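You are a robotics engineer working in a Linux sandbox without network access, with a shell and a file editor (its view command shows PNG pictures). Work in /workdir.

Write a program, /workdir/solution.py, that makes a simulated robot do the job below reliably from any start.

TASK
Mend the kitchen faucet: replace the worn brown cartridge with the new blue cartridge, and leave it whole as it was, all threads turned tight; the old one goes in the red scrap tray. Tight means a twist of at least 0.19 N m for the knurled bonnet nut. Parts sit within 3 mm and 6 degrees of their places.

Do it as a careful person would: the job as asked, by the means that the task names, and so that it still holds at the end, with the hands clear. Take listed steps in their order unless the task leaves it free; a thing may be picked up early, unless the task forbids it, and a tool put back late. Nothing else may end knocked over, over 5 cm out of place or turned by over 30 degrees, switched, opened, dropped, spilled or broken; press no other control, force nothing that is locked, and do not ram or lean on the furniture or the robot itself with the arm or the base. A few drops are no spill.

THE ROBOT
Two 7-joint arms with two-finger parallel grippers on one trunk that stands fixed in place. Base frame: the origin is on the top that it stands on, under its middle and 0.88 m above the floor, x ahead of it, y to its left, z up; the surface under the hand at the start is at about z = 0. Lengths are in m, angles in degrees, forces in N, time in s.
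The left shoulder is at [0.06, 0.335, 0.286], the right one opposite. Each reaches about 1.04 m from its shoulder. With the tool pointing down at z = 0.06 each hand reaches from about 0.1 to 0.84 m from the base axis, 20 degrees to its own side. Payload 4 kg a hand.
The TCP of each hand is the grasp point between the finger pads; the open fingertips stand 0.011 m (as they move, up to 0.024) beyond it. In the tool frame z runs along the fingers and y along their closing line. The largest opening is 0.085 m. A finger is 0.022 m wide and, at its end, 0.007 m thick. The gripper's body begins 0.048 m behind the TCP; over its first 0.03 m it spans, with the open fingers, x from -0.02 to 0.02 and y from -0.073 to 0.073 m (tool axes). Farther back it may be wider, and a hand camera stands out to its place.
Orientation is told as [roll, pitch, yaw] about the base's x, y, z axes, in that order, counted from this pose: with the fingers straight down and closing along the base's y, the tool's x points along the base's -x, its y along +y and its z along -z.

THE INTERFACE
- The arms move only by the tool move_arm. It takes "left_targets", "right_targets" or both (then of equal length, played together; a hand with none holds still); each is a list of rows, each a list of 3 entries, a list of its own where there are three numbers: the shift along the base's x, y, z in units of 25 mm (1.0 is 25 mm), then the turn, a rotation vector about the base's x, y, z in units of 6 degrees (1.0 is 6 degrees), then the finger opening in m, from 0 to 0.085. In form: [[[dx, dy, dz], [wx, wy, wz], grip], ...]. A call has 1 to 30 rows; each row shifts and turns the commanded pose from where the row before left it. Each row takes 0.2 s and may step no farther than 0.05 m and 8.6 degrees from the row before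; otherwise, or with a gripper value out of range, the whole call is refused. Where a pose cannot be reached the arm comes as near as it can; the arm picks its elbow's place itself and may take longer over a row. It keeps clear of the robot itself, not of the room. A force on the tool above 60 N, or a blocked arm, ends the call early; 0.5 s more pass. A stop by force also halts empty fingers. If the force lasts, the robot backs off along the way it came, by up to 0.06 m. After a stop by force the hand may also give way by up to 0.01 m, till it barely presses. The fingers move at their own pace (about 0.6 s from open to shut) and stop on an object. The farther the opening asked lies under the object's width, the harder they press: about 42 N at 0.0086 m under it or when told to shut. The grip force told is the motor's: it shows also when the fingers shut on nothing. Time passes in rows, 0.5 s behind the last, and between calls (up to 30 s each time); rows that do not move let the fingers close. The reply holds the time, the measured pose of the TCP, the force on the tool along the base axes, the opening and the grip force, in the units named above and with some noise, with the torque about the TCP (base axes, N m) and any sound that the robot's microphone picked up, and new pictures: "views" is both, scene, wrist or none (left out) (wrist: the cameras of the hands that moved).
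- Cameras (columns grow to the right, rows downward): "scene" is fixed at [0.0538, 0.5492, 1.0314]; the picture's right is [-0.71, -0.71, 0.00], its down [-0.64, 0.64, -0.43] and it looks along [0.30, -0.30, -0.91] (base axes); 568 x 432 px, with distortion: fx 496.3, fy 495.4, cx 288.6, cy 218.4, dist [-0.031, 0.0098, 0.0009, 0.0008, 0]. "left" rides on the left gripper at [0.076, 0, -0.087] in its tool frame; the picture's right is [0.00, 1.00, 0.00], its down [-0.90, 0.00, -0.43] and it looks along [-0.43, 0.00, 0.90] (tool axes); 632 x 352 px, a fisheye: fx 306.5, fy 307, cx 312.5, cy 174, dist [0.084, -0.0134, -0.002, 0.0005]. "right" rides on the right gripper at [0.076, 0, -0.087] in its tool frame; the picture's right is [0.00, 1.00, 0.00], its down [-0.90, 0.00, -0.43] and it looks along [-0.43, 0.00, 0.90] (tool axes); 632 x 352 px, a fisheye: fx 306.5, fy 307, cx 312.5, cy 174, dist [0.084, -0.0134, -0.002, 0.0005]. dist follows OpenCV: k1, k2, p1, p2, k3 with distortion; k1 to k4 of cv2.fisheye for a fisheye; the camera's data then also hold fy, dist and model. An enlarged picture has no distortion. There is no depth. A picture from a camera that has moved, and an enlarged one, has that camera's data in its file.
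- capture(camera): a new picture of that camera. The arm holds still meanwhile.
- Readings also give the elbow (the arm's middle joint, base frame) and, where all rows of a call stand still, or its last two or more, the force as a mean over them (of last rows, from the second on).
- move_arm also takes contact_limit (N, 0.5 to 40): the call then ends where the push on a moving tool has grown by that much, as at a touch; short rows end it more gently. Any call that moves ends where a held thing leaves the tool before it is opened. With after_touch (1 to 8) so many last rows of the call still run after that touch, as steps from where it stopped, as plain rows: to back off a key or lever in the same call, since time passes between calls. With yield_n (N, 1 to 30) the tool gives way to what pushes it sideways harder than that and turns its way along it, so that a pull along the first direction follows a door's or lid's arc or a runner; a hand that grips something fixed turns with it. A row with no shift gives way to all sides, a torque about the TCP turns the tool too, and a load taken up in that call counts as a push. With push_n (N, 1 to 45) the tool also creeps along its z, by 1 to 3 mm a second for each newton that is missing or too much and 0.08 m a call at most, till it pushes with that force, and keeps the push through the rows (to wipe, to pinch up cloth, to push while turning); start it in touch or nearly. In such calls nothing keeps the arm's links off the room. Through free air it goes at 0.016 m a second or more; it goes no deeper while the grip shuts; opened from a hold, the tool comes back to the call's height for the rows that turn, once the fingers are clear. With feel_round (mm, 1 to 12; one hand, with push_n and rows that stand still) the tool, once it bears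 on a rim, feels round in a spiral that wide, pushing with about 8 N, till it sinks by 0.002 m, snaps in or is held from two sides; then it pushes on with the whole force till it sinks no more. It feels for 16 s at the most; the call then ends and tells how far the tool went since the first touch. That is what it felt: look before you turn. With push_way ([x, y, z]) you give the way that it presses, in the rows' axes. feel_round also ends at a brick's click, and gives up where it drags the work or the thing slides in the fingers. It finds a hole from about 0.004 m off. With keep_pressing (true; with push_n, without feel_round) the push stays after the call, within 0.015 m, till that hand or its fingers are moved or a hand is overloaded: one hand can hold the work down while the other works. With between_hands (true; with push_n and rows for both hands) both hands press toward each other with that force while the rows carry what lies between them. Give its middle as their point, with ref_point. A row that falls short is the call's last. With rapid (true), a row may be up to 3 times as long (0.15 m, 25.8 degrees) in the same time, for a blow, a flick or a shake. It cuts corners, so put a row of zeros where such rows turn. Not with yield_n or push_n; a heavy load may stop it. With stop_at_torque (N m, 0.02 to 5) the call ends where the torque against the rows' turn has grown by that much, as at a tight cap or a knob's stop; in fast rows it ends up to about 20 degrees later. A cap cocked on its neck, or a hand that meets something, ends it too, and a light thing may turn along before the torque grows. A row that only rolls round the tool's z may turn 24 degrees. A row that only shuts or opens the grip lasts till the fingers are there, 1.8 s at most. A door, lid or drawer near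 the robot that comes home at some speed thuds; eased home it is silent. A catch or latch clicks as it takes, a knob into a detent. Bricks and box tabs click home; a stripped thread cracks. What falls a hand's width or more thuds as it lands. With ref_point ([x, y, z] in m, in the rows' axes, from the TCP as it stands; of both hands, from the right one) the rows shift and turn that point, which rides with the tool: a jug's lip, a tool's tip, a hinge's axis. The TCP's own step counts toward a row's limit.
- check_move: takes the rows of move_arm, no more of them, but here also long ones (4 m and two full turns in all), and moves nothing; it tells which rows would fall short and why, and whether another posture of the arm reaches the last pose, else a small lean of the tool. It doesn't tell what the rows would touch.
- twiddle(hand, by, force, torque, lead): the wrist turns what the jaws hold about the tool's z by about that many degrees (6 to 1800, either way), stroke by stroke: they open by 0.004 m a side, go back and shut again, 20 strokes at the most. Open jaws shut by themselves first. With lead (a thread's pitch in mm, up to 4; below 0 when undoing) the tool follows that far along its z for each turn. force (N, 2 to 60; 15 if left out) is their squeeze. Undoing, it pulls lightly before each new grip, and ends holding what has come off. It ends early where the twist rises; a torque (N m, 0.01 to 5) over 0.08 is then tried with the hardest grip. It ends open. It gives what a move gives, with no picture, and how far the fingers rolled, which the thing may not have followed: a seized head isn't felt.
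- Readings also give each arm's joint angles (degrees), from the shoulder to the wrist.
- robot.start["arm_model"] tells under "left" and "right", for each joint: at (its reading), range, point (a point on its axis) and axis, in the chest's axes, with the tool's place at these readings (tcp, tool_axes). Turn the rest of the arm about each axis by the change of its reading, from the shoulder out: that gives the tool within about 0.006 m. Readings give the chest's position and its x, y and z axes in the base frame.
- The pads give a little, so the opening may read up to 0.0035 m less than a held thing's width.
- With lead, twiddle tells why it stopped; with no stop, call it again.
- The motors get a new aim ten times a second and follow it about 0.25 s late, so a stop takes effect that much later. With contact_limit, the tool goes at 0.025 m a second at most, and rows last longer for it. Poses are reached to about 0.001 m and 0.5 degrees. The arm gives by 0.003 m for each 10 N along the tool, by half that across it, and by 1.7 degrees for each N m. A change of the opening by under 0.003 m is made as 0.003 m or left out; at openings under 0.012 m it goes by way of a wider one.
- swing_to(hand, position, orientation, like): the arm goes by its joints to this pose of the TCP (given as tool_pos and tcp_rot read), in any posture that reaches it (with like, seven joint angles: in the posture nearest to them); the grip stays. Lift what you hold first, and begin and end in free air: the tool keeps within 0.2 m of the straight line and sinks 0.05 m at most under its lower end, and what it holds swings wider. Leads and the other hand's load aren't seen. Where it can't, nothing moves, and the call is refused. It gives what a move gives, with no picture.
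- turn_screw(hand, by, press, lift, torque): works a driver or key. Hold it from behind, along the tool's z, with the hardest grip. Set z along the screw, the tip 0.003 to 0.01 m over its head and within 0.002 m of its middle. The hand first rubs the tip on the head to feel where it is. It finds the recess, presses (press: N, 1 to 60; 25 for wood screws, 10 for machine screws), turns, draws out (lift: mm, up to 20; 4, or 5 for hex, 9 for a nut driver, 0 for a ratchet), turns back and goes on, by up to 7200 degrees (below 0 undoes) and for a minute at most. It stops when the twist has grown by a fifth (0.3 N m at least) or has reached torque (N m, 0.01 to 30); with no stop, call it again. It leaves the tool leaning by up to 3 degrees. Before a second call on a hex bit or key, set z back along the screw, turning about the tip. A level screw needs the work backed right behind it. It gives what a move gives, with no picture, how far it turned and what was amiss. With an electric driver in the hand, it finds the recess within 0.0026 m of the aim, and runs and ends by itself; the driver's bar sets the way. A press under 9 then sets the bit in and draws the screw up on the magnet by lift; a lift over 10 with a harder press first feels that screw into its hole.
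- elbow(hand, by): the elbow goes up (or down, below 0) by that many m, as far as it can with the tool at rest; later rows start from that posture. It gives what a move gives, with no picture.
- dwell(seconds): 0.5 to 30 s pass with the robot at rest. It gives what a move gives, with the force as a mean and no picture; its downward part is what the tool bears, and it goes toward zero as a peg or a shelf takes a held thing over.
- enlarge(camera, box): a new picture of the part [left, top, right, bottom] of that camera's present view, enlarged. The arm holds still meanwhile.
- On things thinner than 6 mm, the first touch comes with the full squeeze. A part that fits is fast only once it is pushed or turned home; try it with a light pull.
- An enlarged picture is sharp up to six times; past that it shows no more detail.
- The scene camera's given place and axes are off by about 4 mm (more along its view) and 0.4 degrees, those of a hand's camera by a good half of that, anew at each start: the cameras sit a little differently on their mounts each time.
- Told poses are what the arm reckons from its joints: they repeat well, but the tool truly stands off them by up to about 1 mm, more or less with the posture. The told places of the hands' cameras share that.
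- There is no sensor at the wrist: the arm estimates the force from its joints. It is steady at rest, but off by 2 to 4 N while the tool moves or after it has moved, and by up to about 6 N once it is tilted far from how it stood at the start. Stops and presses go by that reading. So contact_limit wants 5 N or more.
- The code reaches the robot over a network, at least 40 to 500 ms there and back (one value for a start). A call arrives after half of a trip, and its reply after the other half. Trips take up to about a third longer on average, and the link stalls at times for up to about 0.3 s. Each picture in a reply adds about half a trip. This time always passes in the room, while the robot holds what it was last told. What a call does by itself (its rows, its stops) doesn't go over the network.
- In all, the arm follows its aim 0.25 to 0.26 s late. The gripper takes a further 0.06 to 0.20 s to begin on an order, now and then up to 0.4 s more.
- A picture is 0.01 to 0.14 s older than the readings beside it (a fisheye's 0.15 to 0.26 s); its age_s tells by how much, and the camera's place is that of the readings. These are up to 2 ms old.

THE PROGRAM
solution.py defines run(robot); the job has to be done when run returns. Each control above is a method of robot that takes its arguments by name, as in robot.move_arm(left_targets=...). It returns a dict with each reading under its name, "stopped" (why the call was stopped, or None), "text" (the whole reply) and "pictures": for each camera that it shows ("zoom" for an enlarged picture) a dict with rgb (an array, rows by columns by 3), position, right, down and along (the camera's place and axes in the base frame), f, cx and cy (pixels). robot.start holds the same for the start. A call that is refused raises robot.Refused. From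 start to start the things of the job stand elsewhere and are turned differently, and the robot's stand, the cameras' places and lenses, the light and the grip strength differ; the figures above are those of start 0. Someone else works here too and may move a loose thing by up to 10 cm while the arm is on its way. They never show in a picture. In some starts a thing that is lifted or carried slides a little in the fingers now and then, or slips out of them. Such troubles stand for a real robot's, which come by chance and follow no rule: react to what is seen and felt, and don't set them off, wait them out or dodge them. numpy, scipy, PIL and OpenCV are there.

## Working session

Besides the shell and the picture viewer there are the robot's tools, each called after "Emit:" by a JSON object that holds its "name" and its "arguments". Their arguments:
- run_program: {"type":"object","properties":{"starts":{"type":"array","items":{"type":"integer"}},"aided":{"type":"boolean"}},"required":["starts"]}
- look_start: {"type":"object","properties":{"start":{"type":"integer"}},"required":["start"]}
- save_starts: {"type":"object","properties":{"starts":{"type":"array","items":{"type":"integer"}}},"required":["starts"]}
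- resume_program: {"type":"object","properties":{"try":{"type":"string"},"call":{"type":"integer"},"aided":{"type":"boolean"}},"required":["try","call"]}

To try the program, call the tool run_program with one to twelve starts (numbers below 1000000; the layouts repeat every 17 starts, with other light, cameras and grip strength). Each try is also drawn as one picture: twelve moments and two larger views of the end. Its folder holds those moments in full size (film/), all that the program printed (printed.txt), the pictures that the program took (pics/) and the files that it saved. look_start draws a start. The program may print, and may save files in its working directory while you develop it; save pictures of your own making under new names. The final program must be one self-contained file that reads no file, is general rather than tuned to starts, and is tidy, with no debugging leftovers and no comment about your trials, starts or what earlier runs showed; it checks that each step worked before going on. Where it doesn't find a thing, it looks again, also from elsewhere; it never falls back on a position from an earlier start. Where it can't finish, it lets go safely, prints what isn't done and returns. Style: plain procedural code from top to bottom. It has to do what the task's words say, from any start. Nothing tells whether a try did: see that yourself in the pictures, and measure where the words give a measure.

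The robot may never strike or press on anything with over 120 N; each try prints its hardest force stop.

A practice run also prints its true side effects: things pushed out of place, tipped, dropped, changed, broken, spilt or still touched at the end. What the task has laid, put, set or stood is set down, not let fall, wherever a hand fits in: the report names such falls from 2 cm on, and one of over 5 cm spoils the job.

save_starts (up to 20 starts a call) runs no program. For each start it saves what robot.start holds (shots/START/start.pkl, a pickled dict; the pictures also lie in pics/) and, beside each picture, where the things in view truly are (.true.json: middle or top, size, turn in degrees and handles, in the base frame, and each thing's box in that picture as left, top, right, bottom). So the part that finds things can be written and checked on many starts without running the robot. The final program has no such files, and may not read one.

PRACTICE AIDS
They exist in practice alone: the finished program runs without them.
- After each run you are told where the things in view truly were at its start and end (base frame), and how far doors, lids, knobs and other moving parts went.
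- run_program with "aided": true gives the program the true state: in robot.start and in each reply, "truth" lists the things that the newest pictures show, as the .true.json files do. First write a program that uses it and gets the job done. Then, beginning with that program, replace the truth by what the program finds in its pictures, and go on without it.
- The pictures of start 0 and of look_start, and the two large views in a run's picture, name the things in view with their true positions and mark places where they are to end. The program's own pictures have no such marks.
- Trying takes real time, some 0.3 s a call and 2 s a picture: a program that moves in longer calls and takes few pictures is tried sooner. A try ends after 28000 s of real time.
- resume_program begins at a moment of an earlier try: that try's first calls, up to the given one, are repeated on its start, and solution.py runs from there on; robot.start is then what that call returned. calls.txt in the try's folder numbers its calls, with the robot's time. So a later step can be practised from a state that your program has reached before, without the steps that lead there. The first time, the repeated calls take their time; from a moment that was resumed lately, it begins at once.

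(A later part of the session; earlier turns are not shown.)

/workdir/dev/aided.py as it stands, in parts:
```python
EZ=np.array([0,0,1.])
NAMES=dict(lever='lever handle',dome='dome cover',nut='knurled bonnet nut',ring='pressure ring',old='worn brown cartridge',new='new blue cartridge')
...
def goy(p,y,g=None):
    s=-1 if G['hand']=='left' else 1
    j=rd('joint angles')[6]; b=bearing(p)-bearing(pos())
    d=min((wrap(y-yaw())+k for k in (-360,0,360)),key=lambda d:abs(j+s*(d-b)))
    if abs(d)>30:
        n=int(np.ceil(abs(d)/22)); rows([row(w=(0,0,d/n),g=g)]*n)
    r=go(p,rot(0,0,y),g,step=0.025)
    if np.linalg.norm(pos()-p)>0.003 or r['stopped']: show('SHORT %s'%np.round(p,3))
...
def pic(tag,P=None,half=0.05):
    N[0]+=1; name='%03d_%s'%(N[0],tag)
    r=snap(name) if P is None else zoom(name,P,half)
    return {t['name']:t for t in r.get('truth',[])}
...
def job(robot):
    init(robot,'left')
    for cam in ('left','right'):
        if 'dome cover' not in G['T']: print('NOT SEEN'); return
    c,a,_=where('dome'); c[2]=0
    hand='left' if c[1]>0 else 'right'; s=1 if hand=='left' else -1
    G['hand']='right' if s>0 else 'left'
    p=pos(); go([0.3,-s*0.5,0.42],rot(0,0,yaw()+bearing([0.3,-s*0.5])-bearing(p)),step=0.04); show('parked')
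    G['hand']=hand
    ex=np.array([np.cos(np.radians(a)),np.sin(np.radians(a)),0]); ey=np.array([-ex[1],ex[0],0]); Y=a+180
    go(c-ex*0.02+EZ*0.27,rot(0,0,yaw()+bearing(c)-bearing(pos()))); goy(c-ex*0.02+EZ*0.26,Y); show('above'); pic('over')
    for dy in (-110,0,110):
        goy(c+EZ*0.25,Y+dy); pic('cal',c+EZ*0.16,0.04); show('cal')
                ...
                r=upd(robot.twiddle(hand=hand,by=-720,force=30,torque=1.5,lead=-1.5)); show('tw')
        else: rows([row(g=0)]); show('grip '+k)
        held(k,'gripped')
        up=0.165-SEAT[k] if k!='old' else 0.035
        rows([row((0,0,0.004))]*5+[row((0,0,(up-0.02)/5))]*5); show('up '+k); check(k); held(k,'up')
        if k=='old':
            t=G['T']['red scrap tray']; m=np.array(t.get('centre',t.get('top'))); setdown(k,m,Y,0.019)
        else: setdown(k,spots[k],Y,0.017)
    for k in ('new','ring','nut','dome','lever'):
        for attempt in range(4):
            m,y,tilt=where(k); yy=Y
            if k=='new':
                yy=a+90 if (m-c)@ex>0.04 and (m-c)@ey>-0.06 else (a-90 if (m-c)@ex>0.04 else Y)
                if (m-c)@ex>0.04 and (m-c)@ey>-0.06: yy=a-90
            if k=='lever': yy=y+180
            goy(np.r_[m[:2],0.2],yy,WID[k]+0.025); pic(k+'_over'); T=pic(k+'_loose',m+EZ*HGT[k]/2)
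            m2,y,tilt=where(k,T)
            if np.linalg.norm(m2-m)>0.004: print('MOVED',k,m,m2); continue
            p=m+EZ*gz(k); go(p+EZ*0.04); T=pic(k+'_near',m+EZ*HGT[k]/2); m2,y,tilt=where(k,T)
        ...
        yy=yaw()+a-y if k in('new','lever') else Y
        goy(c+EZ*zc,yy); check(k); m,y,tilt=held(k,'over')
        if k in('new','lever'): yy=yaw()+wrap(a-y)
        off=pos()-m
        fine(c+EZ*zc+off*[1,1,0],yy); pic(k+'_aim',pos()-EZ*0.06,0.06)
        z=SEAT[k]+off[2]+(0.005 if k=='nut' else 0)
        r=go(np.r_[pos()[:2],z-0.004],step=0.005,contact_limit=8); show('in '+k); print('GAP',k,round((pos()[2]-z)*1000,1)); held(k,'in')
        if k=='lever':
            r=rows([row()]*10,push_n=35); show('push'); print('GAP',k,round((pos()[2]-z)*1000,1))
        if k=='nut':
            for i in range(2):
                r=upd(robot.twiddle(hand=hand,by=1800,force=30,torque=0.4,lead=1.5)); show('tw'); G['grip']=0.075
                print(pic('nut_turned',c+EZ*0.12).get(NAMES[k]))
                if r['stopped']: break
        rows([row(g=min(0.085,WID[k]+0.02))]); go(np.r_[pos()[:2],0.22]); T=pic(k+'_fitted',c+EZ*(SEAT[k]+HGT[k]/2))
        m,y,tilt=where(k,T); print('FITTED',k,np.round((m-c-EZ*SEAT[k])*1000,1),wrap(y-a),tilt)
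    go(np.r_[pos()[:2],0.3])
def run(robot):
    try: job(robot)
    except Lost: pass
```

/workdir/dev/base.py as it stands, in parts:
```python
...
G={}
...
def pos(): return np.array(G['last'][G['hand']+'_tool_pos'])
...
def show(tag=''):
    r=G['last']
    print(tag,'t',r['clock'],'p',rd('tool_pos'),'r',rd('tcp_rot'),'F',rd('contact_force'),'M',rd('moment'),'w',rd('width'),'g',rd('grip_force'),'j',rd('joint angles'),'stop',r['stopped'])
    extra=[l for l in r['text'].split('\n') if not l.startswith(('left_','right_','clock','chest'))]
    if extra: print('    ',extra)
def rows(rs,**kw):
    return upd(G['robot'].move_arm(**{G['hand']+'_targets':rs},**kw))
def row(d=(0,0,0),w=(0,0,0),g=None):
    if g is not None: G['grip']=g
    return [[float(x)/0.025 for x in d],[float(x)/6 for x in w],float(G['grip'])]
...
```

View /workdir/runs/007_start3/film.png

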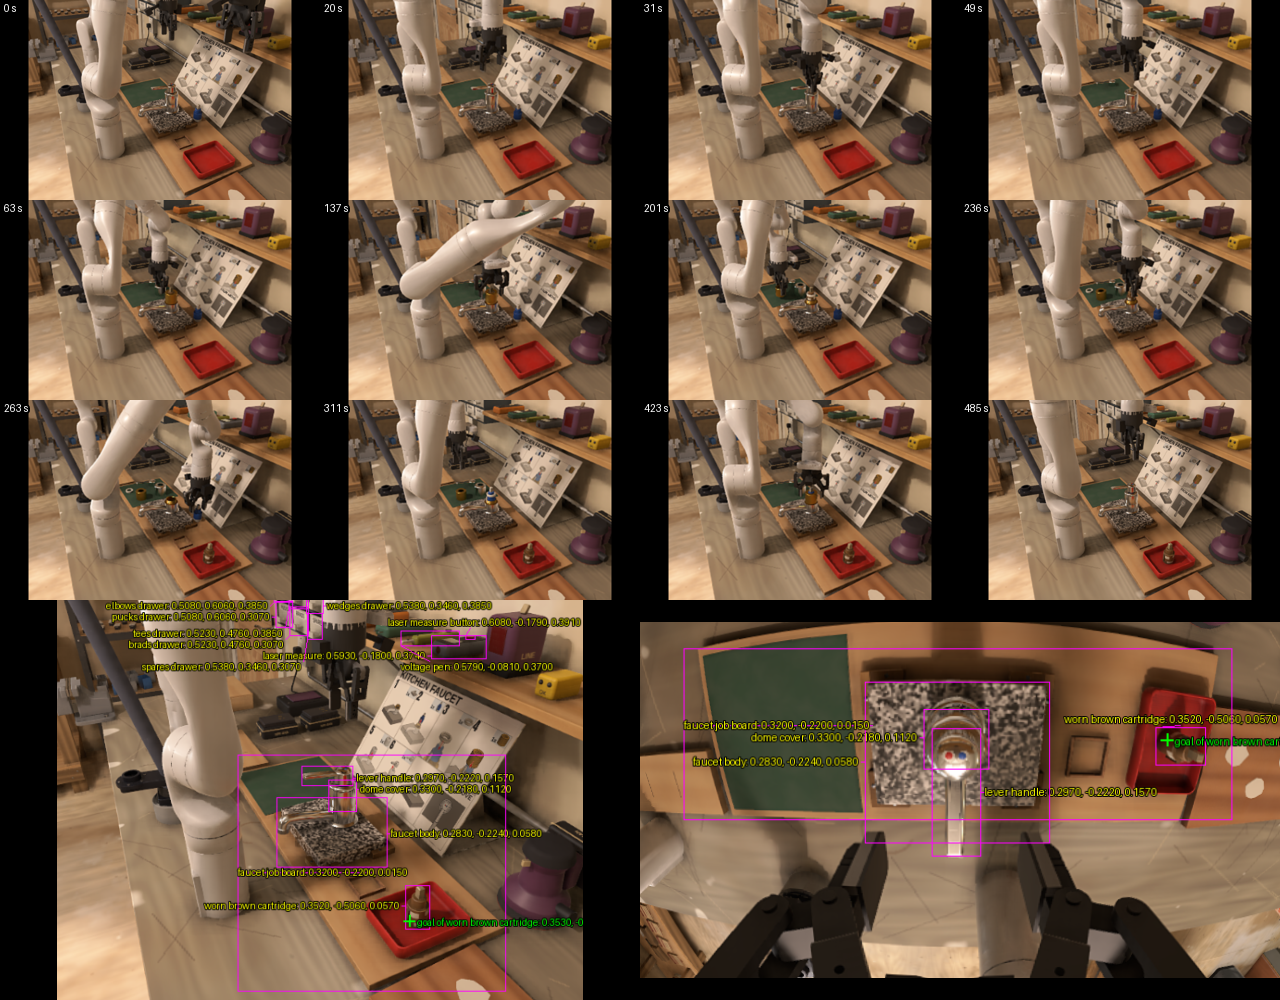

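```bash
cd /workdir; python3 - <<'EOF'
s=open('dev/aided.py').read()
s=s.replace("""            r=rows([row()]*10,push_n=35); show('push'); print('GAP',k,round((pos()[2]-z)*1000,1))
""","""            for f in (25,35,45):
                r=rows([row()]*12,push_n=f); show('push'); print('GAP',k,f,round((pos()[2]-z)*1000,1),pic('pushed',pos()-EZ*0.02,0.055).get(NAMES[k]))
""")
s=s.replace("""def run(robot):
    try: job(robot)
    except Lost: pass
""","""def run(robot):
    import sys
    out=sys.stdout; sys.stdout=open('log.txt','w')
    try: job(robot)
    except Lost: pass
    finally: sys.stdout.close(); sys.stdout=out
    print(''.join(l[:100]+'\\n' for l in open('log.txt').read().split('\\n') if l.startswith(('LOST','MOVED','SHORT','NOT'))))
""")
s=s.replace("""    for cam in ('left','right'):
        if 'dome cover' not in G['T']: print('NOT SEEN'); return
""","")
s=s.replace("""    for k in ('new','ring','nut','dome','lever'):
""","""    for k in ('new','ring','nut','dome','lever'):
        goy(c+EZ*0.25,Y); pic('board')
""")
open('dev/aided.py','w').write(s)
EOF
cat dev/base.py dev/aided.py > solution.py
```

```text
(no output)
```

Emit:
{"name": "run_program", "arguments": {"starts": [0,2,4,5,7,8,9,15], "aided": true}}

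```text
start 0: the program ran to its end; ended at 42 s after 32 calls; force stops 0; side effects: none; picture: runs/008_start0/film.png
truly, at the start (base frame, m): new blue cartridge middle [0.199, 0.274, 0.053], turned -76.0 degrees; dome cover middle [0.318, 0.413, 0.112], turned -91.0 degrees; lever handle middle [0.285, 0.414, 0.155], turned -91.0 degrees; red scrap tray top [0.304, 0.123, 0.019], turned -91.0 degrees; tape measure middle [0.577, 0.027, 0.38], turned -111.0 degrees; carpenters pencil middle [0.571, -0.083, 0.364], turned -178.0 degrees; voltage pen middle [0.582, 0.517, 0.37], turned 179.0 degrees; laser measure middle [0.583, 0.417, 0.374], turned 179.0 degrees; outlet tester middle [0.549, 0.157, 0.377], turned -91.0 degrees; laser measure button middle [0.599, 0.417, 0.391], slid to -0.0 (shut 0.0, open 0.003); moisture meter middle [0.581, 0.617, 0.373], turned 179.0 degrees; moisture meter button middle [0.608, 0.617, 0.389], slid to -0.0 (shut 0.0, open 0.003); line laser middle [0.581, 0.287, 0.408], turned 179.0 degrees; line laser switch middle [0.591, 0.287, 0.463], turned to -25.0 degrees (shut -25.0, open 25.0); sander switch middle [0.484, 0.083, 0.108], turned to -25.0 degrees (shut -25.0, open 25.0); stud finder middle [0.588, 0.737, 0.376], turned 179.0 degrees
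truly, at the end (base frame, m): new blue cartridge middle [0.199, 0.274, 0.053], turned -76.0 degrees; pressure ring middle [0.318, 0.412, 0.123], turned -91.0 degrees; dome cover middle [0.318, 0.413, 0.112], turned -91.0 degrees; knurled bonnet nut middle [0.318, 0.413, 0.111], turned -91.0 degrees; lever handle middle [0.435, 0.621, 0.028], turned -54.0 degrees; worn brown cartridge middle [0.316, 0.413, 0.117], turned -91.0 degrees; red scrap tray top [0.304, 0.123, 0.019], turned -91.0 degrees; moisture meter middle [0.581, 0.617, 0.373], turned 179.0 degrees; voltage pen middle [0.582, 0.517, 0.37], turned 179.0 degrees; moisture meter button middle [0.608, 0.617, 0.389], slid to -0.0 (shut 0.0, open 0.003); faucet body middle [0.27, 0.414, 0.058], turned -91.0 degrees; faucet job board middle [0.308, 0.413, 0.015], turned -91.0 degrees; faucet leaflet middle [0.561, 0.426, 0.133], turned -94.0 degrees; voltage pen button middle [0.63, 0.516, 0.383], slid to -0.0 (shut 0.0, open 0.003); laser measure middle [0.583, 0.417, 0.374], turned 179.0 degrees; laser measure button middle [0.599, 0.417, 0.391], slid to -0.0 (shut 0.0, open 0.003)
truly, parts that move: laser measure button slides from 0 (shut) to 3 (open) mm: -0 at the start, -0 to -0 on the way, -0 at the end; moisture meter button slides from 0 (shut) to 3 (open) mm: -0 at the start, -0 to -0 on the way, -0 at the end; line laser switch turns from -25 (shut) to 25 (open) degrees: -25 at the start, -25 to -25 on the way, -25 at the end; sander switch turns from -25 (shut) to 25 (open) degrees: -25 at the start, -25 to -25 on the way, -25 at the end; voltage pen button slides from 0 (shut) to 3 (open) mm: -0 at the start, -0 to -0 on the way, -0 at the end
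SHORT [0.363 0.702 0.192] t 36.8 p [0.3502, 0.6235, 0.1914] r [0.2, -0.1, 179.2] F [0.7, 0.4, 0.0] M
LOST lever t 36.8 p [0.3502, 0.6235, 0.1914] r [0.2, -0.1, 179.2] F [0.7, 0.4, 0.0] M [0.07, -0.04, 
LOSTAT {'name': 'lever handle', 'centre': [0.435, 0.621, 0.028], 'size': [0.038, 0.105, 0.035], 'yaw

start 2: the program ran to its end; ended at 472 s after 261 calls; force stops 0; side effects: none; picture: runs/008_start2/film.png
truly, at the start (base frame, m): new blue cartridge middle [0.403, 0.186, 0.053], turned 49.0 degrees; dome cover middle [0.363, 0.348, 0.112], turned -97.0 degrees; lever handle middle [0.329, 0.352, 0.155], turned -97.0 degrees; red scrap tray top [0.319, 0.061, 0.019], turned -97.0 degrees; outlet tester middle [0.567, 0.07, 0.377], turned -97.0 degrees; moisture meter middle [0.644, 0.525, 0.373], turned 173.0 degrees; voltage pen middle [0.636, 0.425, 0.37], turned 173.0 degrees; tape measure middle [0.582, -0.062, 0.38], turned -117.0 degrees; sander switch middle [0.495, 0.003, 0.108], turned to -25.0 degrees (shut -25.0, open 25.0); laser measure middle [0.627, 0.325, 0.374], turned 173.0 degrees; voltage pen button middle [0.683, 0.419, 0.383], slid to -0.0 (shut 0.0, open 0.003); stud finder middle [0.664, 0.643, 0.376], turned 173.0 degrees; carpenters pencil middle [0.564, -0.171, 0.364], turned 176.0 degrees; laser measure button middle [0.643, 0.323, 0.391], slid to -0.0 (shut 0.0, open 0.003); line laser middle [0.612, 0.196, 0.408], turned 173.0 degrees; orbital sander middle [0.537, -0.016, 0.078], turned 83.0 degrees
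truly, at the end (base frame, m): new blue cartridge middle [0.362, 0.348, 0.117], turned -96.0 degrees; dome cover middle [0.364, 0.348, 0.112], turned -97.0 degrees; knurled bonnet nut middle [0.363, 0.348, 0.111], turned -96.0 degrees; lever handle middle [0.33, 0.352, 0.157], turned -97.0 degrees; worn brown cartridge middle [0.316, 0.062, 0.057], turned -96.0 degrees; red scrap tray top [0.319, 0.061, 0.019], turned -97.0 degrees; faucet body middle [0.315, 0.353, 0.058], turned -97.0 degrees; laser measure middle [0.627, 0.325, 0.374], turned 173.0 degrees; faucet job board middle [0.353, 0.349, 0.015], turned -97.0 degrees; laser measure button middle [0.643, 0.323, 0.391], slid to -0.0 (shut 0.0, open 0.003); voltage pen middle [0.636, 0.425, 0.37], turned 173.0 degrees; line laser middle [0.612, 0.196, 0.408], turned 173.0 degrees; faucet leaflet middle [0.609, 0.343, 0.133], turned -97.0 degrees; voltage pen button middle [0.683, 0.419, 0.383], slid to -0.0 (shut 0.0, open 0.003); line laser switch middle [0.622, 0.195, 0.463], turned to -25.0 degrees (shut -25.0, open 25.0); moisture meter middle [0.644, 0.525, 0.373], turned 173.0 degrees
truly, parts that move: sander switch turns from -25 (shut) to 25 (open) degrees: -25 at the start, -25 to -25 on the way, -25 at the end; voltage pen button slides from 0 (shut) to 3 (open) mm: -0 at the start, -0 to -0 on the way, -0 at the end; laser measure button slides from 0 (shut) to 3 (open) mm: -0 at the start, -0 to -0 on the way, -0 at the end; line laser switch turns from -25 (shut) to 25 (open) degrees: -25 at the start, -25 to -25 on the way, -25 at the end; charged battery gauge button slides from 0 (shut) to 2 (open) mm: -0 at the start, -0 to -0 on the way, -0 at the end; flat battery gauge button slides from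 0 (shut) to 2 (open) mm: -0 at the start, -0 to -0 on the way, -0 at the end; sanding pad turns from 0 (shut) to 360 (open) degrees: -0 at the start, -0 to -0 on the way, -0 at the end; staple gun lever turns from 0 (shut) to 24 (open) degrees: -0 at the start, -0 to -0 on the way, -0 at the end
MOVED near lever [0.43831648 0.6304983  0.0175    ] [0.37208756 0.61775945 0.0155    ]

start 4: the program ran to its end; ended at 480 s after 248 calls; force stops 0; side effects: none; picture: runs/008_start4/film.png
truly, at the start (base frame, m): new blue cartridge middle [0.443, -0.314, 0.053], turned 94.0 degrees; dome cover middle [0.378, -0.173, 0.112], turned -79.0 degrees; lever handle middle [0.345, -0.179, 0.155], turned -79.0 degrees; red scrap tray top [0.422, -0.46, 0.019], turned -79.0 degrees; moisture meter middle [0.595, 0.079, 0.373], turned -169.0 degrees; voltage pen middle [0.616, -0.018, 0.37], turned -169.0 degrees; moisture meter button middle [0.622, 0.085, 0.389], slid to -0.0 (shut 0.0, open 0.003); laser measure middle [0.637, -0.116, 0.374], turned -169.0 degrees; voltage pen button middle [0.663, -0.009, 0.383], slid to -0.0 (shut 0.0, open 0.003); stud finder middle [0.578, 0.198, 0.376], turned -169.0 degrees; outlet tester middle [0.656, -0.377, 0.377], turned -79.0 degrees; tape measure middle [0.709, -0.499, 0.38], turned -99.0 degrees; faucet body middle [0.331, -0.182, 0.058], turned -79.0 degrees; faucet leaflet middle [0.608, -0.074, 0.133], turned -80.0 degrees; faucet job board middle [0.368, -0.175, 0.015], turned -79.0 degrees; carpenters pencil middle [0.725, -0.609, 0.364], turned -166.0 degrees
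truly, at the end (base frame, m): new blue cartridge middle [0.377, -0.173, 0.117], turned -79.0 degrees; dome cover middle [0.378, -0.172, 0.112], turned -80.0 degrees; lever handle middle [0.346, -0.179, 0.158], turned -78.0 degrees; worn brown cartridge middle [0.42, -0.461, 0.057], turned -80.0 degrees; red scrap tray top [0.422, -0.46, 0.019], turned -79.0 degrees; faucet body middle [0.331, -0.182, 0.058], turned -79.0 degrees; laser measure middle [0.637, -0.116, 0.374], turned -169.0 degrees; spares drawer middle [0.545, 0.405, 0.307], slid to 0.0 (shut 0.0, open 0.133); faucet job board middle [0.368, -0.175, 0.015], turned -79.0 degrees; laser measure button middle [0.653, -0.113, 0.391], slid to -0.0 (shut 0.0, open 0.003); voltage pen middle [0.616, -0.018, 0.37], turned -169.0 degrees; line laser middle [0.661, -0.244, 0.408], turned -169.0 degrees; faucet leaflet middle [0.608, -0.074, 0.133], turned -80.0 degrees; voltage pen button middle [0.663, -0.009, 0.383], slid to -0.0 (shut 0.0, open 0.003); line laser switch middle [0.671, -0.242, 0.463], turned to -25.0 degrees (shut -25.0, open 25.0); moisture meter middle [0.595, 0.079, 0.373], turned -169.0 degrees
truly, parts that move: moisture meter button slides from 0 (shut) to 3 (open) mm: -0 at the start, -0 to -0 on the way, -0 at the end; voltage pen button slides from 0 (shut) to 3 (open) mm: -0 at the start, -0 to -0 on the way, -0 at the end; spares drawer slides from 0 (shut) to 133 (open) mm: 0 at the start, 0 to 0 on the way, 0 at the end; sander switch turns from -25 (shut) to 25 (open) degrees: -25 at the start, -25 to -25 on the way, -25 at the end; line laser switch turns from -25 (shut) to 25 (open) degrees: -25 at the start, -25 to -25 on the way, -25 at the end; charged battery gauge button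 slides from 0 (shut) to 2 (open) mm: -0 at the start, -0 to -0 on the way, -0 at the end; flat battery gauge button slides from 0 (shut) to 2 (open) mm: -0 at the start, -0 to -0 on the way, -0 at the end; sanding pad turns from 0 (shut) to 360 (open) degrees: -0 at the start, -0 to -0 on the way, -0 at the end

start 5: the program ran to its end; ended at 434 s after 226 calls; force stops 0; side effects: none; picture: runs/008_start5/film.png
truly, at the start (base frame, m): new blue cartridge middle [0.278, 0.399, 0.053], turned -148.0 degrees; dome cover middle [0.216, 0.537, 0.112], turned -76.0 degrees; lever handle middle [0.184, 0.528, 0.155], turned -76.0 degrees; red scrap tray top [0.278, 0.253, 0.019], turned -76.0 degrees; line laser middle [0.503, 0.484, 0.408], turned -166.0 degrees; line laser switch middle [0.513, 0.487, 0.463], turned to -25.0 degrees (shut -25.0, open 25.0); outlet tester middle [0.506, 0.351, 0.377], turned -76.0 degrees; carpenters pencil middle [0.59, 0.124, 0.364], turned -163.0 degrees; laser measure middle [0.471, 0.61, 0.374], turned -166.0 degrees; laser measure button middle [0.486, 0.614, 0.391], slid to -0.0 (shut 0.0, open 0.003); tape measure middle [0.568, 0.232, 0.38], turned -96.0 degrees; voltage pen middle [0.444, 0.706, 0.37], turned -166.0 degrees; staple gun lever middle [0.598, 0.07, 0.134], turned to -0.0 degrees (shut 0.0, open 24.0); voltage pen button middle [0.49, 0.718, 0.383], slid to -0.0 (shut 0.0, open 0.003); sander switch middle [0.463, 0.262, 0.108], turned to -25.0 degrees (shut -25.0, open 25.0); filled panel middle [0.299, 0.03, 0.01], turned -73.0 degrees
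truly, at the end (base frame, m): new blue cartridge middle [0.214, 0.536, 0.117], turned -76.0 degrees; dome cover middle [0.215, 0.537, 0.112], turned -76.0 degrees; lever handle middle [0.216, 0.743, 0.032], turned 82.0 degrees; worn brown cartridge middle [0.275, 0.252, 0.057], turned -76.0 degrees; red scrap tray top [0.278, 0.253, 0.019], turned -76.0 degrees; moisture meter middle [0.416, 0.803, 0.373], turned -166.0 degrees; moisture meter button middle [0.443, 0.809, 0.389], slid to -0.0 (shut 0.0, open 0.003); toe kick panel middle [0.008, 1.008, 0.008], turned -76.0 degrees; voltage pen middle [0.444, 0.706, 0.37], turned -166.0 degrees; faucet leaflet middle [0.443, 0.648, 0.133], turned -77.0 degrees; faucet body middle [0.169, 0.525, 0.058], turned -76.0 degrees; charged battery middle [0.141, 1.124, 0.026], turned -169.0 degrees; faucet job board middle [0.206, 0.534, 0.015], turned -76.0 degrees; flat battery gauge button middle [0.235, 1.125, 0.015], slid to -0.0 (shut 0.0, open 0.002); voltage pen button middle [0.49, 0.718, 0.383], slid to -0.0 (shut 0.0, open 0.003); charged battery release button middle [0.199, 1.136, 0.016], slid to -0.0 (shut 0.0, open 0.003)
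truly, parts that move: line laser switch turns from -25 (shut) to 25 (open) degrees: -25 at the start, -25 to -25 on the way, -25 at the end; laser measure button slides from 0 (shut) to 3 (open) mm: -0 at the start, -0 to -0 on the way, -0 at the end; staple gun lever turns from 0 (shut) to 24 (open) degrees: -0 at the start, -0 to -0 on the way, -0 at the end; voltage pen button slides from 0 (shut) to 3 (open) mm: -0 at the start, -0 to -0 on the way, -0 at the end; sander switch turns from -25 (shut) to 25 (open) degrees: -25 at the start, -25 to -25 on the way, -25 at the end; moisture meter button slides from 0 (shut) to 3 (open) mm: -0 at the start, -0 to -0 on the way, -0 at the end; charged battery gauge button slides from 0 (shut) to 2 (open) mm: -0 at the start, -0 to -0 on the way, -0 at the end; sanding pad turns from 0 (shut) to 360 (open) degrees: -0 at the start, -0 to -0 on the way, -0 at the end
SHORT [0.185 0.828 0.196] t 34.3 p [0.1852, 0.8286, 0.1913] r [0.2, -0.3, -165.7] F [-0.7, 0.5, -2.9
LOST lever t 429.6 p [0.1832, 0.8285, 0.1657] r [-0.1, 0.0, -164.6] F [0.0, -1.3, -0.8] M [0.09, -0.
LOSTAT {'name': 'lever handle', 'centre': [0.216, 0.743, 0.032], 'size': [0.038, 0.105, 0.035], 'yaw

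start 7: the program ran to its end; ended at 295 s after 123 calls; force stops 0; side effects: none; picture: runs/008_start7/film.png
truly, at the start (base frame, m): new blue cartridge middle [0.166, 0.186, 0.053], turned 178.0 degrees; dome cover middle [0.263, 0.383, 0.112], turned -88.0 degrees; lever handle middle [0.229, 0.382, 0.155], turned -88.0 degrees; red scrap tray top [0.263, 0.093, 0.019], turned -88.0 degrees; voltage pen middle [0.522, 0.5, 0.37], turned -178.0 degrees; laser measure middle [0.528, 0.4, 0.374], turned -178.0 degrees; laser measure button middle [0.544, 0.401, 0.391], slid to -0.0 (shut 0.0, open 0.003); moisture meter middle [0.515, 0.6, 0.373], turned -178.0 degrees; voltage pen button middle [0.569, 0.502, 0.383], slid to -0.0 (shut 0.0, open 0.003); tape measure middle [0.541, 0.01, 0.38], turned -108.0 degrees; outlet tester middle [0.507, 0.139, 0.377], turned -88.0 degrees; moisture meter button middle [0.542, 0.601, 0.389], slid to -0.0 (shut 0.0, open 0.003); carpenters pencil middle [0.54, -0.1, 0.364], turned -175.0 degrees; sander switch middle [0.446, 0.062, 0.108], turned to -25.0 degrees (shut -25.0, open 25.0); line laser middle [0.532, 0.27, 0.408], turned -178.0 degrees; stud finder middle [0.516, 0.72, 0.376], turned -178.0 degrees
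truly, at the end (base frame, m): new blue cartridge middle [0.166, 0.186, 0.053], turned 178.0 degrees; pressure ring middle [0.162, 0.66, 0.021], turned -88.0 degrees; dome cover middle [0.296, 0.575, 0.042], turned -88.0 degrees; knurled bonnet nut middle [0.199, 0.572, 0.038], turned 110.0 degrees; lever handle middle [0.258, 0.673, 0.035], turned -88.0 degrees; worn brown cartridge middle [0.262, 0.094, 0.057], turned -87.0 degrees; red scrap tray top [0.263, 0.093, 0.019], turned -88.0 degrees; red scrap tray middle [0.263, 0.093, 0.029], turned -88.0 degrees; faucet body middle [0.215, 0.381, 0.058], turned -88.0 degrees; faucet job board middle [0.253, 0.382, 0.015], turned -88.0 degrees; sander switch middle [0.446, 0.062, 0.108], turned to -25.0 degrees (shut -25.0, open 25.0); outlet tester middle [0.507, 0.139, 0.377], turned -88.0 degrees; orbital sander middle [0.49, 0.049, 0.078], turned 92.0 degrees; filled panel middle [0.236, -0.13, 0.01], turned -85.0 degrees; sanding pad middle [0.49, 0.059, 0.007], turned to -0.0 degrees (shut 0.0, open 360.0); line laser middle [0.532, 0.27, 0.408], turned -178.0 degrees
truly, parts that move: laser measure button slides from 0 (shut) to 3 (open) mm: -0 at the start, -0 to -0 on the way, -0 at the end; voltage pen button slides from 0 (shut) to 3 (open) mm: -0 at the start, -0 to -0 on the way, -0 at the end; moisture meter button slides from 0 (shut) to 3 (open) mm: -0 at the start, -0 to -0 on the way, -0 at the end; sander switch turns from -25 (shut) to 25 (open) degrees: -25 at the start, -25 to -25 on the way, -25 at the end; line laser switch turns from -25 (shut) to 25 (open) degrees: -25 at the start, -25 to -25 on the way, -25 at the end; stud finder button slides from 0 (shut) to 3 (open) mm: -0 at the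 start, -0 to -0 on the way, -0 at the end; charged battery gauge button slides from 0 (shut) to 2 (open) mm: -0 at the start, -0 to -0 on the way, -0 at the end; spares drawer slides from 0 (shut) to 133 (open) mm: 0 at the start, 0 to 0 on the way, 0 at the end
LOST new t 290.7 p [0.1663, 0.1851, 0.1783] r [-0.2, -0.2, -177.9] F [-1.3, -0.6, -1.0] M [-0.13, -0
LOSTAT {'name': 'new blue cartridge', 'centre': [0.166, 0.186, 0.053], 'size': [0.035, 0.038, 0.076]

start 8: the program ran to its end; ended at 502 s after 254 calls; force stops 0; side effects: none; picture: runs/008_start8/film.png
truly, at the start (base frame, m): new blue cartridge middle [0.493, -0.361, 0.053], turned -130.0 degrees; dome cover middle [0.406, -0.206, 0.112], turned -80.0 degrees; lever handle middle [0.373, -0.211, 0.155], turned -80.0 degrees; red scrap tray top [0.445, -0.493, 0.019], turned -80.0 degrees; moisture meter middle [0.628, 0.043, 0.373], turned -170.0 degrees; laser measure middle [0.666, -0.154, 0.374], turned -170.0 degrees; laser measure button middle [0.682, -0.151, 0.391], slid to -0.0 (shut 0.0, open 0.003); moisture meter button middle [0.655, 0.047, 0.389], slid to -0.0 (shut 0.0, open 0.003); stud finder middle [0.613, 0.162, 0.376], turned -170.0 degrees; faucet leaflet middle [0.643, -0.137, 0.133], turned -80.0 degrees; stud finder button middle [0.628, 0.164, 0.395], slid to -0.0 (shut 0.0, open 0.003); line laser middle [0.688, -0.282, 0.408], turned -170.0 degrees; faucet body middle [0.359, -0.214, 0.058], turned -80.0 degrees; faucet job board middle [0.397, -0.207, 0.015], turned -80.0 degrees; outlet tester middle [0.68, -0.415, 0.377], turned -80.0 degrees; red scrap tray middle [0.445, -0.493, 0.029], turned -80.0 degrees
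truly, at the end (base frame, m): new blue cartridge middle [0.405, -0.206, 0.117], turned -80.0 degrees; dome cover middle [0.406, -0.205, 0.112], turned -81.0 degrees; lever handle middle [0.374, -0.211, 0.157], turned -80.0 degrees; worn brown cartridge middle [0.444, -0.493, 0.057], turned -81.0 degrees; red scrap tray top [0.445, -0.493, 0.019], turned -80.0 degrees; faucet body middle [0.359, -0.214, 0.058], turned -80.0 degrees; laser measure middle [0.666, -0.154, 0.374], turned -170.0 degrees; brads drawer middle [0.562, 0.498, 0.307], slid to -0.0 (shut 0.0, open 0.133); faucet job board middle [0.397, -0.207, 0.015], turned -80.0 degrees; laser measure button middle [0.682, -0.151, 0.391], slid to -0.0 (shut 0.0, open 0.003); voltage pen middle [0.647, -0.056, 0.37], turned -170.0 degrees; line laser middle [0.688, -0.282, 0.408], turned -170.0 degrees; faucet leaflet middle [0.643, -0.137, 0.133], turned -80.0 degrees; spares drawer middle [0.584, 0.369, 0.307], slid to 0.0 (shut 0.0, open 0.133); voltage pen button middle [0.694, -0.048, 0.383], slid to -0.0 (shut 0.0, open 0.003); moisture meter middle [0.628, 0.043, 0.373], turned -170.0 degrees
truly, parts that move: laser measure button slides from 0 (shut) to 3 (open) mm: -0 at the start, -0 to -0 on the way, -0 at the end; moisture meter button slides from 0 (shut) to 3 (open) mm: -0 at the start, -0 to -0 on the way, -0 at the end; stud finder button slides from 0 (shut) to 3 (open) mm: -0 at the start, -0 to -0 on the way, -0 at the end; brads drawer slides from 0 (shut) to 133 (open) mm: -0 at the start, -0 to -0 on the way, -0 at the end; spares drawer slides from 0 (shut) to 133 (open) mm: 0 at the start, 0 to 0 on the way, 0 at the end; charged battery gauge button slides from 0 (shut) to 2 (open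) mm: -0 at the start, -0 to -0 on the way, -0 at the end; sander switch turns from -25 (shut) to 25 (open) degrees: -25 at the start, -25 to -25 on the way, -25 at the end; flat battery gauge button slides from 0 (shut) to 2 (open) mm: -0 at the start, -0 to -0 on the way, -0 at the end
MOVED near nut [ 0.314 -0.03   0.017] [0.357 0.021 0.017]

start 9: the program ran to its end; ended at 63 s after 47 calls; force stops 0; side effects: none; picture: runs/008_start9/film.png
truly, at the start (base frame, m): new blue cartridge middle [0.421, 0.139, 0.053], turned -53.0 degrees; dome cover middle [0.441, 0.332, 0.112], turned -103.0 degrees; lever handle middle [0.408, 0.34, 0.155], turned -103.0 degrees; red scrap tray top [0.364, 0.052, 0.019], turned -103.0 degrees; outlet tester middle [0.611, 0.032, 0.377], turned -103.0 degrees; sander switch middle [0.531, -0.026, 0.108], turned to -25.0 degrees (shut -25.0, open 25.0); tape measure middle [0.61, -0.101, 0.38], turned -123.0 degrees; moisture meter middle [0.741, 0.474, 0.373], turned 167.0 degrees; voltage pen middle [0.721, 0.376, 0.37], turned 167.0 degrees; red scrap tray middle [0.364, 0.052, 0.029], turned -103.0 degrees; laser measure middle [0.7, 0.278, 0.374], turned 167.0 degrees; moisture meter button middle [0.768, 0.468, 0.389], slid to -0.0 (shut 0.0, open 0.003); line laser middle [0.67, 0.152, 0.408], turned 167.0 degrees; laser measure button middle [0.716, 0.275, 0.391], slid to -0.0 (shut 0.0, open 0.003); voltage pen button middle [0.767, 0.365, 0.383], slid to -0.0 (shut 0.0, open 0.003); carpenters pencil middle [0.58, -0.207, 0.364], turned 170.0 degrees
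truly, at the end (base frame, m): new blue cartridge middle [0.421, 0.139, 0.053], turned -53.0 degrees; dome cover middle [0.505, 0.478, 0.045], turned -14.0 degrees; knurled bonnet nut middle [0.441, 0.332, 0.111], turned -103.0 degrees; lever handle middle [0.512, 0.614, 0.035], turned -104.0 degrees; worn brown cartridge middle [0.439, 0.332, 0.117], turned -103.0 degrees; red scrap tray top [0.364, 0.052, 0.019], turned -103.0 degrees; faucet body middle [0.394, 0.343, 0.058], turned -103.0 degrees; faucet job board middle [0.431, 0.334, 0.015], turned -103.0 degrees; voltage pen middle [0.721, 0.376, 0.37], turned 167.0 degrees; moisture meter middle [0.741, 0.474, 0.373], turned 167.0 degrees; faucet leaflet middle [0.683, 0.294, 0.133], turned -103.0 degrees; laser measure middle [0.7, 0.278, 0.374], turned 167.0 degrees; laser measure button middle [0.716, 0.275, 0.391], slid to -0.0 (shut 0.0, open 0.003); moisture meter button middle [0.768, 0.468, 0.389], slid to -0.0 (shut 0.0, open 0.003); voltage pen button middle [0.767, 0.365, 0.383], slid to -0.0 (shut 0.0, open 0.003); stud finder middle [0.774, 0.59, 0.376], turned 167.0 degrees
truly, parts that move: sander switch turns from -25 (shut) to 25 (open) degrees: -25 at the start, -25 to -25 on the way, -25 at the end; moisture meter button slides from 0 (shut) to 3 (open) mm: -0 at the start, -0 to -0 on the way, -0 at the end; laser measure button slides from 0 (shut) to 3 (open) mm: -0 at the start, -0 to -0 on the way, -0 at the end; voltage pen button slides from 0 (shut) to 3 (open) mm: -0 at the start, -0 to -0 on the way, -0 at the end; spares drawer slides from 0 (shut) to 133 (open) mm: 0 at the start, 0 to 0 on the way, 0 at the end
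SHORT [0.523 0.508 0.201] t 57.8 p [0.4896, 0.4365, 0.2013] r [0.1, 0.1, 167.1] F [1.2, -1.2, -0.2] 
LOST dome t 57.8 p [0.4896, 0.4365, 0.2013] r [0.1, 0.1, 167.1] F [1.2, -1.2, -0.2] M [-0.2, -0.1, -
LOSTAT {'name': 'dome cover', 'centre': [0.505, 0.478, 0.045], 'size': [0.056, 0.056, 0.049], 'yaw':

start 15: the program ran to its end; ended at 518 s after 232 calls; force stops 0; side effects: none; picture: runs/008_start15/film.png
truly, at the start (base frame, m): new blue cartridge middle [0.412, 0.372, 0.053], turned 118.0 degrees; dome cover middle [0.32, 0.385, 0.112], turned -91.0 degrees; lever handle middle [0.286, 0.386, 0.155], turned -91.0 degrees; red scrap tray top [0.307, 0.095, 0.019], turned -91.0 degrees; moisture meter middle [0.581, 0.591, 0.373], turned 179.0 degrees; moisture meter button middle [0.609, 0.591, 0.389], slid to -0.0 (shut 0.0, open 0.003); sander switch middle [0.488, 0.056, 0.108], turned to -25.0 degrees (shut -25.0, open 25.0); tape measure middle [0.581, 0.001, 0.38], turned -111.0 degrees; outlet tester middle [0.552, 0.131, 0.377], turned -91.0 degrees; stud finder middle [0.588, 0.711, 0.376], turned 179.0 degrees; voltage pen middle [0.583, 0.491, 0.37], turned 179.0 degrees; voltage pen button middle [0.631, 0.49, 0.383], slid to -0.0 (shut 0.0, open 0.003); orbital sander middle [0.532, 0.042, 0.078], turned 89.0 degrees; laser measure middle [0.585, 0.391, 0.374], turned 179.0 degrees; red scrap tray middle [0.307, 0.095, 0.029], turned -91.0 degrees; laser measure button middle [0.601, 0.391, 0.391], slid to -0.0 (shut 0.0, open 0.003)
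truly, at the end (base frame, m): new blue cartridge middle [0.318, 0.385, 0.117], turned -91.0 degrees; dome cover middle [0.32, 0.385, 0.112], turned -91.0 degrees; lever handle middle [0.337, 0.666, 0.035], turned -79.0 degrees; worn brown cartridge middle [0.305, 0.095, 0.057], turned -90.0 degrees; red scrap tray top [0.307, 0.095, 0.019], turned -91.0 degrees; stud finder middle [0.588, 0.711, 0.376], turned 179.0 degrees; toe kick panel middle [0.239, 0.894, 0.008], turned -91.0 degrees; moisture meter middle [0.581, 0.591, 0.373], turned 179.0 degrees; faucet body middle [0.272, 0.386, 0.058], turned -91.0 degrees; faucet job board middle [0.31, 0.385, 0.015], turned -91.0 degrees; faucet leaflet middle [0.559, 0.413, 0.133], turned -92.0 degrees; moisture meter button middle [0.609, 0.591, 0.389], slid to -0.0 (shut 0.0, open 0.003); charged battery middle [0.398, 0.973, 0.026], turned 176.0 degrees; flat battery gauge button middle [0.489, 0.949, 0.015], slid to -0.0 (shut 0.0, open 0.002); charged battery release button middle [0.457, 0.969, 0.016], slid to -0.0 (shut 0.0, open 0.003); voltage pen middle [0.583, 0.491, 0.37], turned 179.0 degrees
truly, parts that move: moisture meter button slides from 0 (shut) to 3 (open) mm: -0 at the start, -0 to -0 on the way, -0 at the end; sander switch turns from -25 (shut) to 25 (open) degrees: -25 at the start, -25 to -25 on the way, -25 at the end; voltage pen button slides from 0 (shut) to 3 (open) mm: -0 at the start, -0 to -0 on the way, -0 at the end; laser measure button slides from 0 (shut) to 3 (open) mm: -0 at the start, -0 to -0 on the way, -0 at the end; wedges drawer slides from 0 (shut) to 133 (open) mm: 0 at the start, 0 to 0 on the way, 0 at the end; spares drawer slides from 0 (shut) to 133 (open) mm: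 0 at the start, 0 to 0 on the way, 0 at the end; line laser switch turns from -25 (shut) to 25 (open) degrees: -25 at the start, -25 to -25 on the way, -25 at the end; sanding pad turns from 0 (shut) to 360 (open) degrees: -0 at the start, -0 to -0 on the way, -0 at the end
LOST lever t 512.4 p [0.3641, 0.674, 0.1272] r [0.0, 0.2, 179.1] F [0.3, -2.2, -0.9] M [0.19, -0.07,
LOSTAT {'name': 'lever handle', 'centre': [0.337, 0.666, 0.035], 'size': [0.038, 0.105, 0.035], 'yaw
```

```bash
cd /workdir; for s in 0 5 7 9 15; do echo == $s; grep -B7 -A1 "^LOST [a-z]" runs/008_start$s/log.txt | grep -v "^   T" | sed -E 's/"(left|right) joints allow a turn about the tool.s z of: [^"]*"//; s/ M \[[^]]*\]//; s/ j \[[^]]*\]//' | grep -v '^ *\[\]' | cut -c1-260; grep LOSTAT runs/008_start$s/log.txt; done; for s in 2 4 8; do grep -E "^(GAP lever|push)" runs/008_start$s/log.txt | sed -E 's/ M \[.*//; s/.size.*yaw//' | cut -c1-170; done; grep -h heard runs/008*/log.txt | sed 's/.*heard/heard/' | sort | uniq -c
```

```text
== 0
HELD lever gripped [-0.1 -0.3 25.8] yaw 179.8 tilt 0 w 0.0379 t 31.0 
up lever t 34.0 p [0.3181, 0.4126, 0.1919] r [0.0, 0.2, 179.2] F [-0.2, -0.5, -2.2] w 0.0379 g 42.1 stop None
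     [, 'heard: pop']
HELD lever up [ 0.3  0.2 26.4] yaw 179.8 tilt 0 w 0.0379 t 34.0 
SHORT [0.363 0.702 0.192] t 36.8 p [0.3502, 0.6235, 0.1914] r [0.2, -0.1, 179.2] F [0.7, 0.4, 0.0] w 0.0 g 32.9 stop stopped in row 9 (left hand): the held thing left the tool; the commanded pose is now the measured one
     [, 'heard: thud', 'stopped in row 9 (left hand): the held thing left the tool; the commanded pose is now the measured one']
LOST lever t 36.8 p [0.3502, 0.6235, 0.1914] r [0.2, -0.1, 179.2] F [0.7, 0.4, 0.0] w 0.0 g 32.9 stop stopped in row 9 (left hand): the held thing left the tool; the commanded pose is now the measured one
     [, 'heard: thud', 'stopped in row 9 (left hand): the held thing left the tool; the commanded pose is now the measured one']
LOSTAT {'name': 'lever handle', 'centre': [0.435, 0.621, 0.028], 'size': [0.038, 0.105, 0.035], 'yaw': -54.0, 'tilt': 180, 'foot_top_z': [0.01, 0.045]}
== 5
     [, "stopped in row 17 (left hand): the force on the tool changed by as much as was asked; the commanded pose now lies on the row's line, as far along as the tool got"]
GAP dome -0.4
HELD dome in [-0.2 -0.2 36.4] yaw -179.9 tilt 0 w 0.056 t 413.6 slip
FITTED dome [-1.   0.   0.5] 0.0 0
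grip lever t 427.7 p [0.183, 0.8284, 0.045] r [-0.2, 0.1, -164.7] F [-0.5, 1.2, 0.9] w 0.038 g 40.8 stop None
HELD lever gripped [ 1.3  0.2 28.5] yaw 179.7 tilt 0 w 0.038 t 427.7 
LOST lever t 429.6 p [0.1832, 0.8285, 0.1657] r [-0.1, 0.0, -164.6] F [0.0, -1.3, -0.8] w 0.002 g 2.5 stop stopped in row 7 (left hand): the held thing left the tool; the commanded pose is now the measured one
     [, 'stopped in row 7 (left hand): the held thing left the tool; the commanded pose is now the measured one']
LOSTAT {'name': 'lever handle', 'centre': [0.216, 0.743, 0.032], 'size': [0.038, 0.105, 0.035], 'yaw': 82.0, 'tilt': 90, 'foot_top_z': [0.006, 0.057]}
== 7
HELD old up [ 0.3  0.  66.5] yaw -180.0 tilt 0 w 0.0239 t 266.5 
HELD old low [ 0.3 -0.3 67.1] yaw -180.0 tilt 1 w 0.0239 t 271.6 
set old t 273.9 p [0.2636, 0.0938, 0.0856] r [0.0, 0.3, -178.0] F [-0.5, 0.4, 0.2] w 0.0239 g 51.6 stop stopped in row 7 (left hand): the force on the tool changed by as much as was asked; the commanded pose now lies on the row's line, as far along as the tool
     [, "stopped in row 7 (left hand): the force on the tool changed by as much as was asked; the commanded pose now lies on the row's line, as far along as the tool got"]
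grip new t 289.7 p [0.1668, 0.1847, 0.1511] r [-0.2, -0.3, -177.8] F [-1.9, 0.1, 0.1] w 0.0 g 39.6 stop None
HELD new gripped [ -0.2   0.8 136.1] yaw 85.8 tilt 0 w 0.0 t 289.7 
LOST new t 290.7 p [0.1663, 0.1851, 0.1783] r [-0.2, -0.2, -177.9] F [-1.3, -0.6, -1.0] w 0.0 g 39.3 stop None
LOSTAT {'name': 'new blue cartridge', 'centre': [0.166, 0.186, 0.053], 'size': [0.035, 0.038, 0.076], 'yaw': 178.0, 'tilt': 0, 'foot_top_z': [0.015, 0.091]}
== 9
HELD dome gripped [-1.2 -0.1 35.8] yaw 179.9 tilt 0 w 0.056 t 52.5 
up dome t 55.6 p [0.4403, 0.3318, 0.2012] r [0.0, 0.0, 167.1] F [1.1, -0.5, -0.3] w 0.056 g 39.3 stop None
HELD dome up [-1.3  0.1 36.7] yaw 179.9 tilt 0 w 0.056 t 55.6 
SHORT [0.523 0.508 0.201] t 57.8 p [0.4896, 0.4365, 0.2013] r [0.1, 0.1, 167.1] F [1.2, -1.2, -0.2] w 0.0 g 31.2 stop stopped in row 5 (left hand): the held thing left the tool; the commanded pose is now the measured one
     [, 'heard: thud', 'stopped in row 5 (left hand): the held thing left the tool; the commanded pose is now the measured one']
LOST dome t 57.8 p [0.4896, 0.4365, 0.2013] r [0.1, 0.1, 167.1] F [1.2, -1.2, -0.2] w 0.0 g 31.2 stop stopped in row 5 (left hand): the held thing left the tool; the commanded pose is now the measured one
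     [, 'heard: thud', 'stopped in row 5 (left hand): the held thing left the tool; the commanded pose is now the measured one']
LOSTAT {'name': 'dome cover', 'centre': [0.505, 0.478, 0.045], 'size': [0.056, 0.056, 0.049], 'yaw': -14.0, 'tilt': 90, 'foot_top_z': [0.011, 0.08]}
== 15
     [, "stopped in row 17 (left hand): the force on the tool changed by as much as was asked; the commanded pose now lies on the row's line, as far along as the tool got"]
GAP dome 0.3
HELD dome in [-0.5  0.1 35.5] yaw 179.9 tilt 0 w 0.056 t 491.4 slip
FITTED dome [0.  0.  0.5] 0.0 0
grip lever t 510.2 p [0.3645, 0.6742, 0.0441] r [0.1, 0.1, 179.1] F [-0.3, -2.1, -0.2] w 0.038 g 45.6 stop None
HELD lever gripped [-0.1 -0.3 26.6] yaw 179.9 tilt 0 w 0.038 t 510.2 
LOST lever t 512.4 p [0.3641, 0.674, 0.1272] r [0.0, 0.2, 179.1] F [0.3, -2.2, -0.9] w 0.0 g 37.1 stop stopped in row 5 (left hand): the held thing left the tool; the commanded pose is now the measured one
     [, 'stopped in row 5 (left hand): the held thing left the tool; the commanded pose is now the measured one']
LOSTAT {'name': 'lever handle', 'centre': [0.337, 0.666, 0.035], 'size': [0.038, 0.105, 0.035], 'yaw': -79.0, 'tilt': 0, 'foot_top_z': [0.017, 0.052]}
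GAP lever 5.3
push t 460.9 p [0.3646, 0.3484, 0.1668] r [-0.2, 0.3, 172.8] F [-5.2, -2.9, 23.4]
GAP lever 25 1.6 {'name': 'lever handle', 'centre': [0.33, 0.352, 0.156], ': -97.0, 'tilt': 0, 'foot_top_z': [0.139, 0.174]}
push t 464.0 p [0.366, 0.3483, 0.1588] r [-0.2, 0.6, 172.8] F [-6.5, -1.7, 33.0]
GAP lever 35 -6.4 {'name': 'lever handle', 'centre': [0.33, 0.352, 0.157], ': -97.0, 'tilt': 0, 'foot_top_z': [0.139, 0.174]}
push t 467.1 p [0.3661, 0.3483, 0.1587] r [-0.2, 0.7, 172.8] F [-8.8, -1.8, 43.0]
GAP lever 45 -6.5 {'name': 'lever handle', 'centre': [0.33, 0.352, 0.156], ': -97.0, 'tilt': 0, 'foot_top_z': [0.139, 0.174]}
GAP lever 12.5
push t 469.1 p [0.3798, -0.1717, 0.1729] r [0.3, 0.2, -169.0] F [-3.5, -4.2, 23.4]
GAP lever 25 7.3 {'name': 'lever handle', 'centre': [0.346, -0.179, 0.162], ': -79.0, 'tilt': 0, 'foot_top_z': [0.145, 0.18]}
push t 472.1 p [0.3804, -0.1718, 0.1592] r [0.3, 0.4, -169.0] F [-3.3, -4.5, 30.1]
GAP lever 35 -6.4 {'name': 'lever handle', 'centre': [0.346, -0.179, 0.158], ': -79.0, 'tilt': 1, 'foot_top_z': [0.14, 0.177]}
push t 475.2 p [0.3806, -0.1718, 0.159] r [0.2, 0.3, -168.9] F [-7.2, -6.6, 42.7]
GAP lever 45 -6.6 {'name': 'lever handle', 'centre': [0.346, -0.179, 0.158], ': -79.0, 'tilt': 1, 'foot_top_z': [0.14, 0.176]}
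GAP lever 14.0
push t 490.6 p [0.4081, -0.2042, 0.1796] r [0.3, 0.4, -169.5] F [-2.8, -2.0, 21.7]
GAP lever 25 13.4 {'name': 'lever handle', 'centre': [0.375, -0.211, 0.169], ': -80.0, 'tilt': 1, 'foot_top_z': [0.151, 0.188]}
push t 493.9 p [0.4088, -0.2047, 0.1587] r [0.1, 0.5, -169.1] F [-4.2, -4.4, 34.6]
GAP lever 35 -7.5 {'name': 'lever handle', 'centre': [0.374, -0.211, 0.157], ': -79.0, 'tilt': 0, 'foot_top_z': [0.139, 0.174]}
push t 497.1 p [0.4089, -0.2047, 0.1587] r [0.1, 0.6, -169.1] F [-5.6, -5.7, 41.7]
GAP lever 45 -7.5 {'name': 'lever handle', 'centre': [0.374, -0.211, 0.157], ': -79.0, 'tilt': 0, 'foot_top_z': [0.139, 0.174]}
      8 heard: pop']
      2 heard: thud', 'stopped in row 5 (left hand): the held thing left the tool; the commanded pose is now the measured one']
      2 heard: thud', 'stopped in row 9 (left hand): the held thing left the tool; the commanded pose is now the measured one']
```

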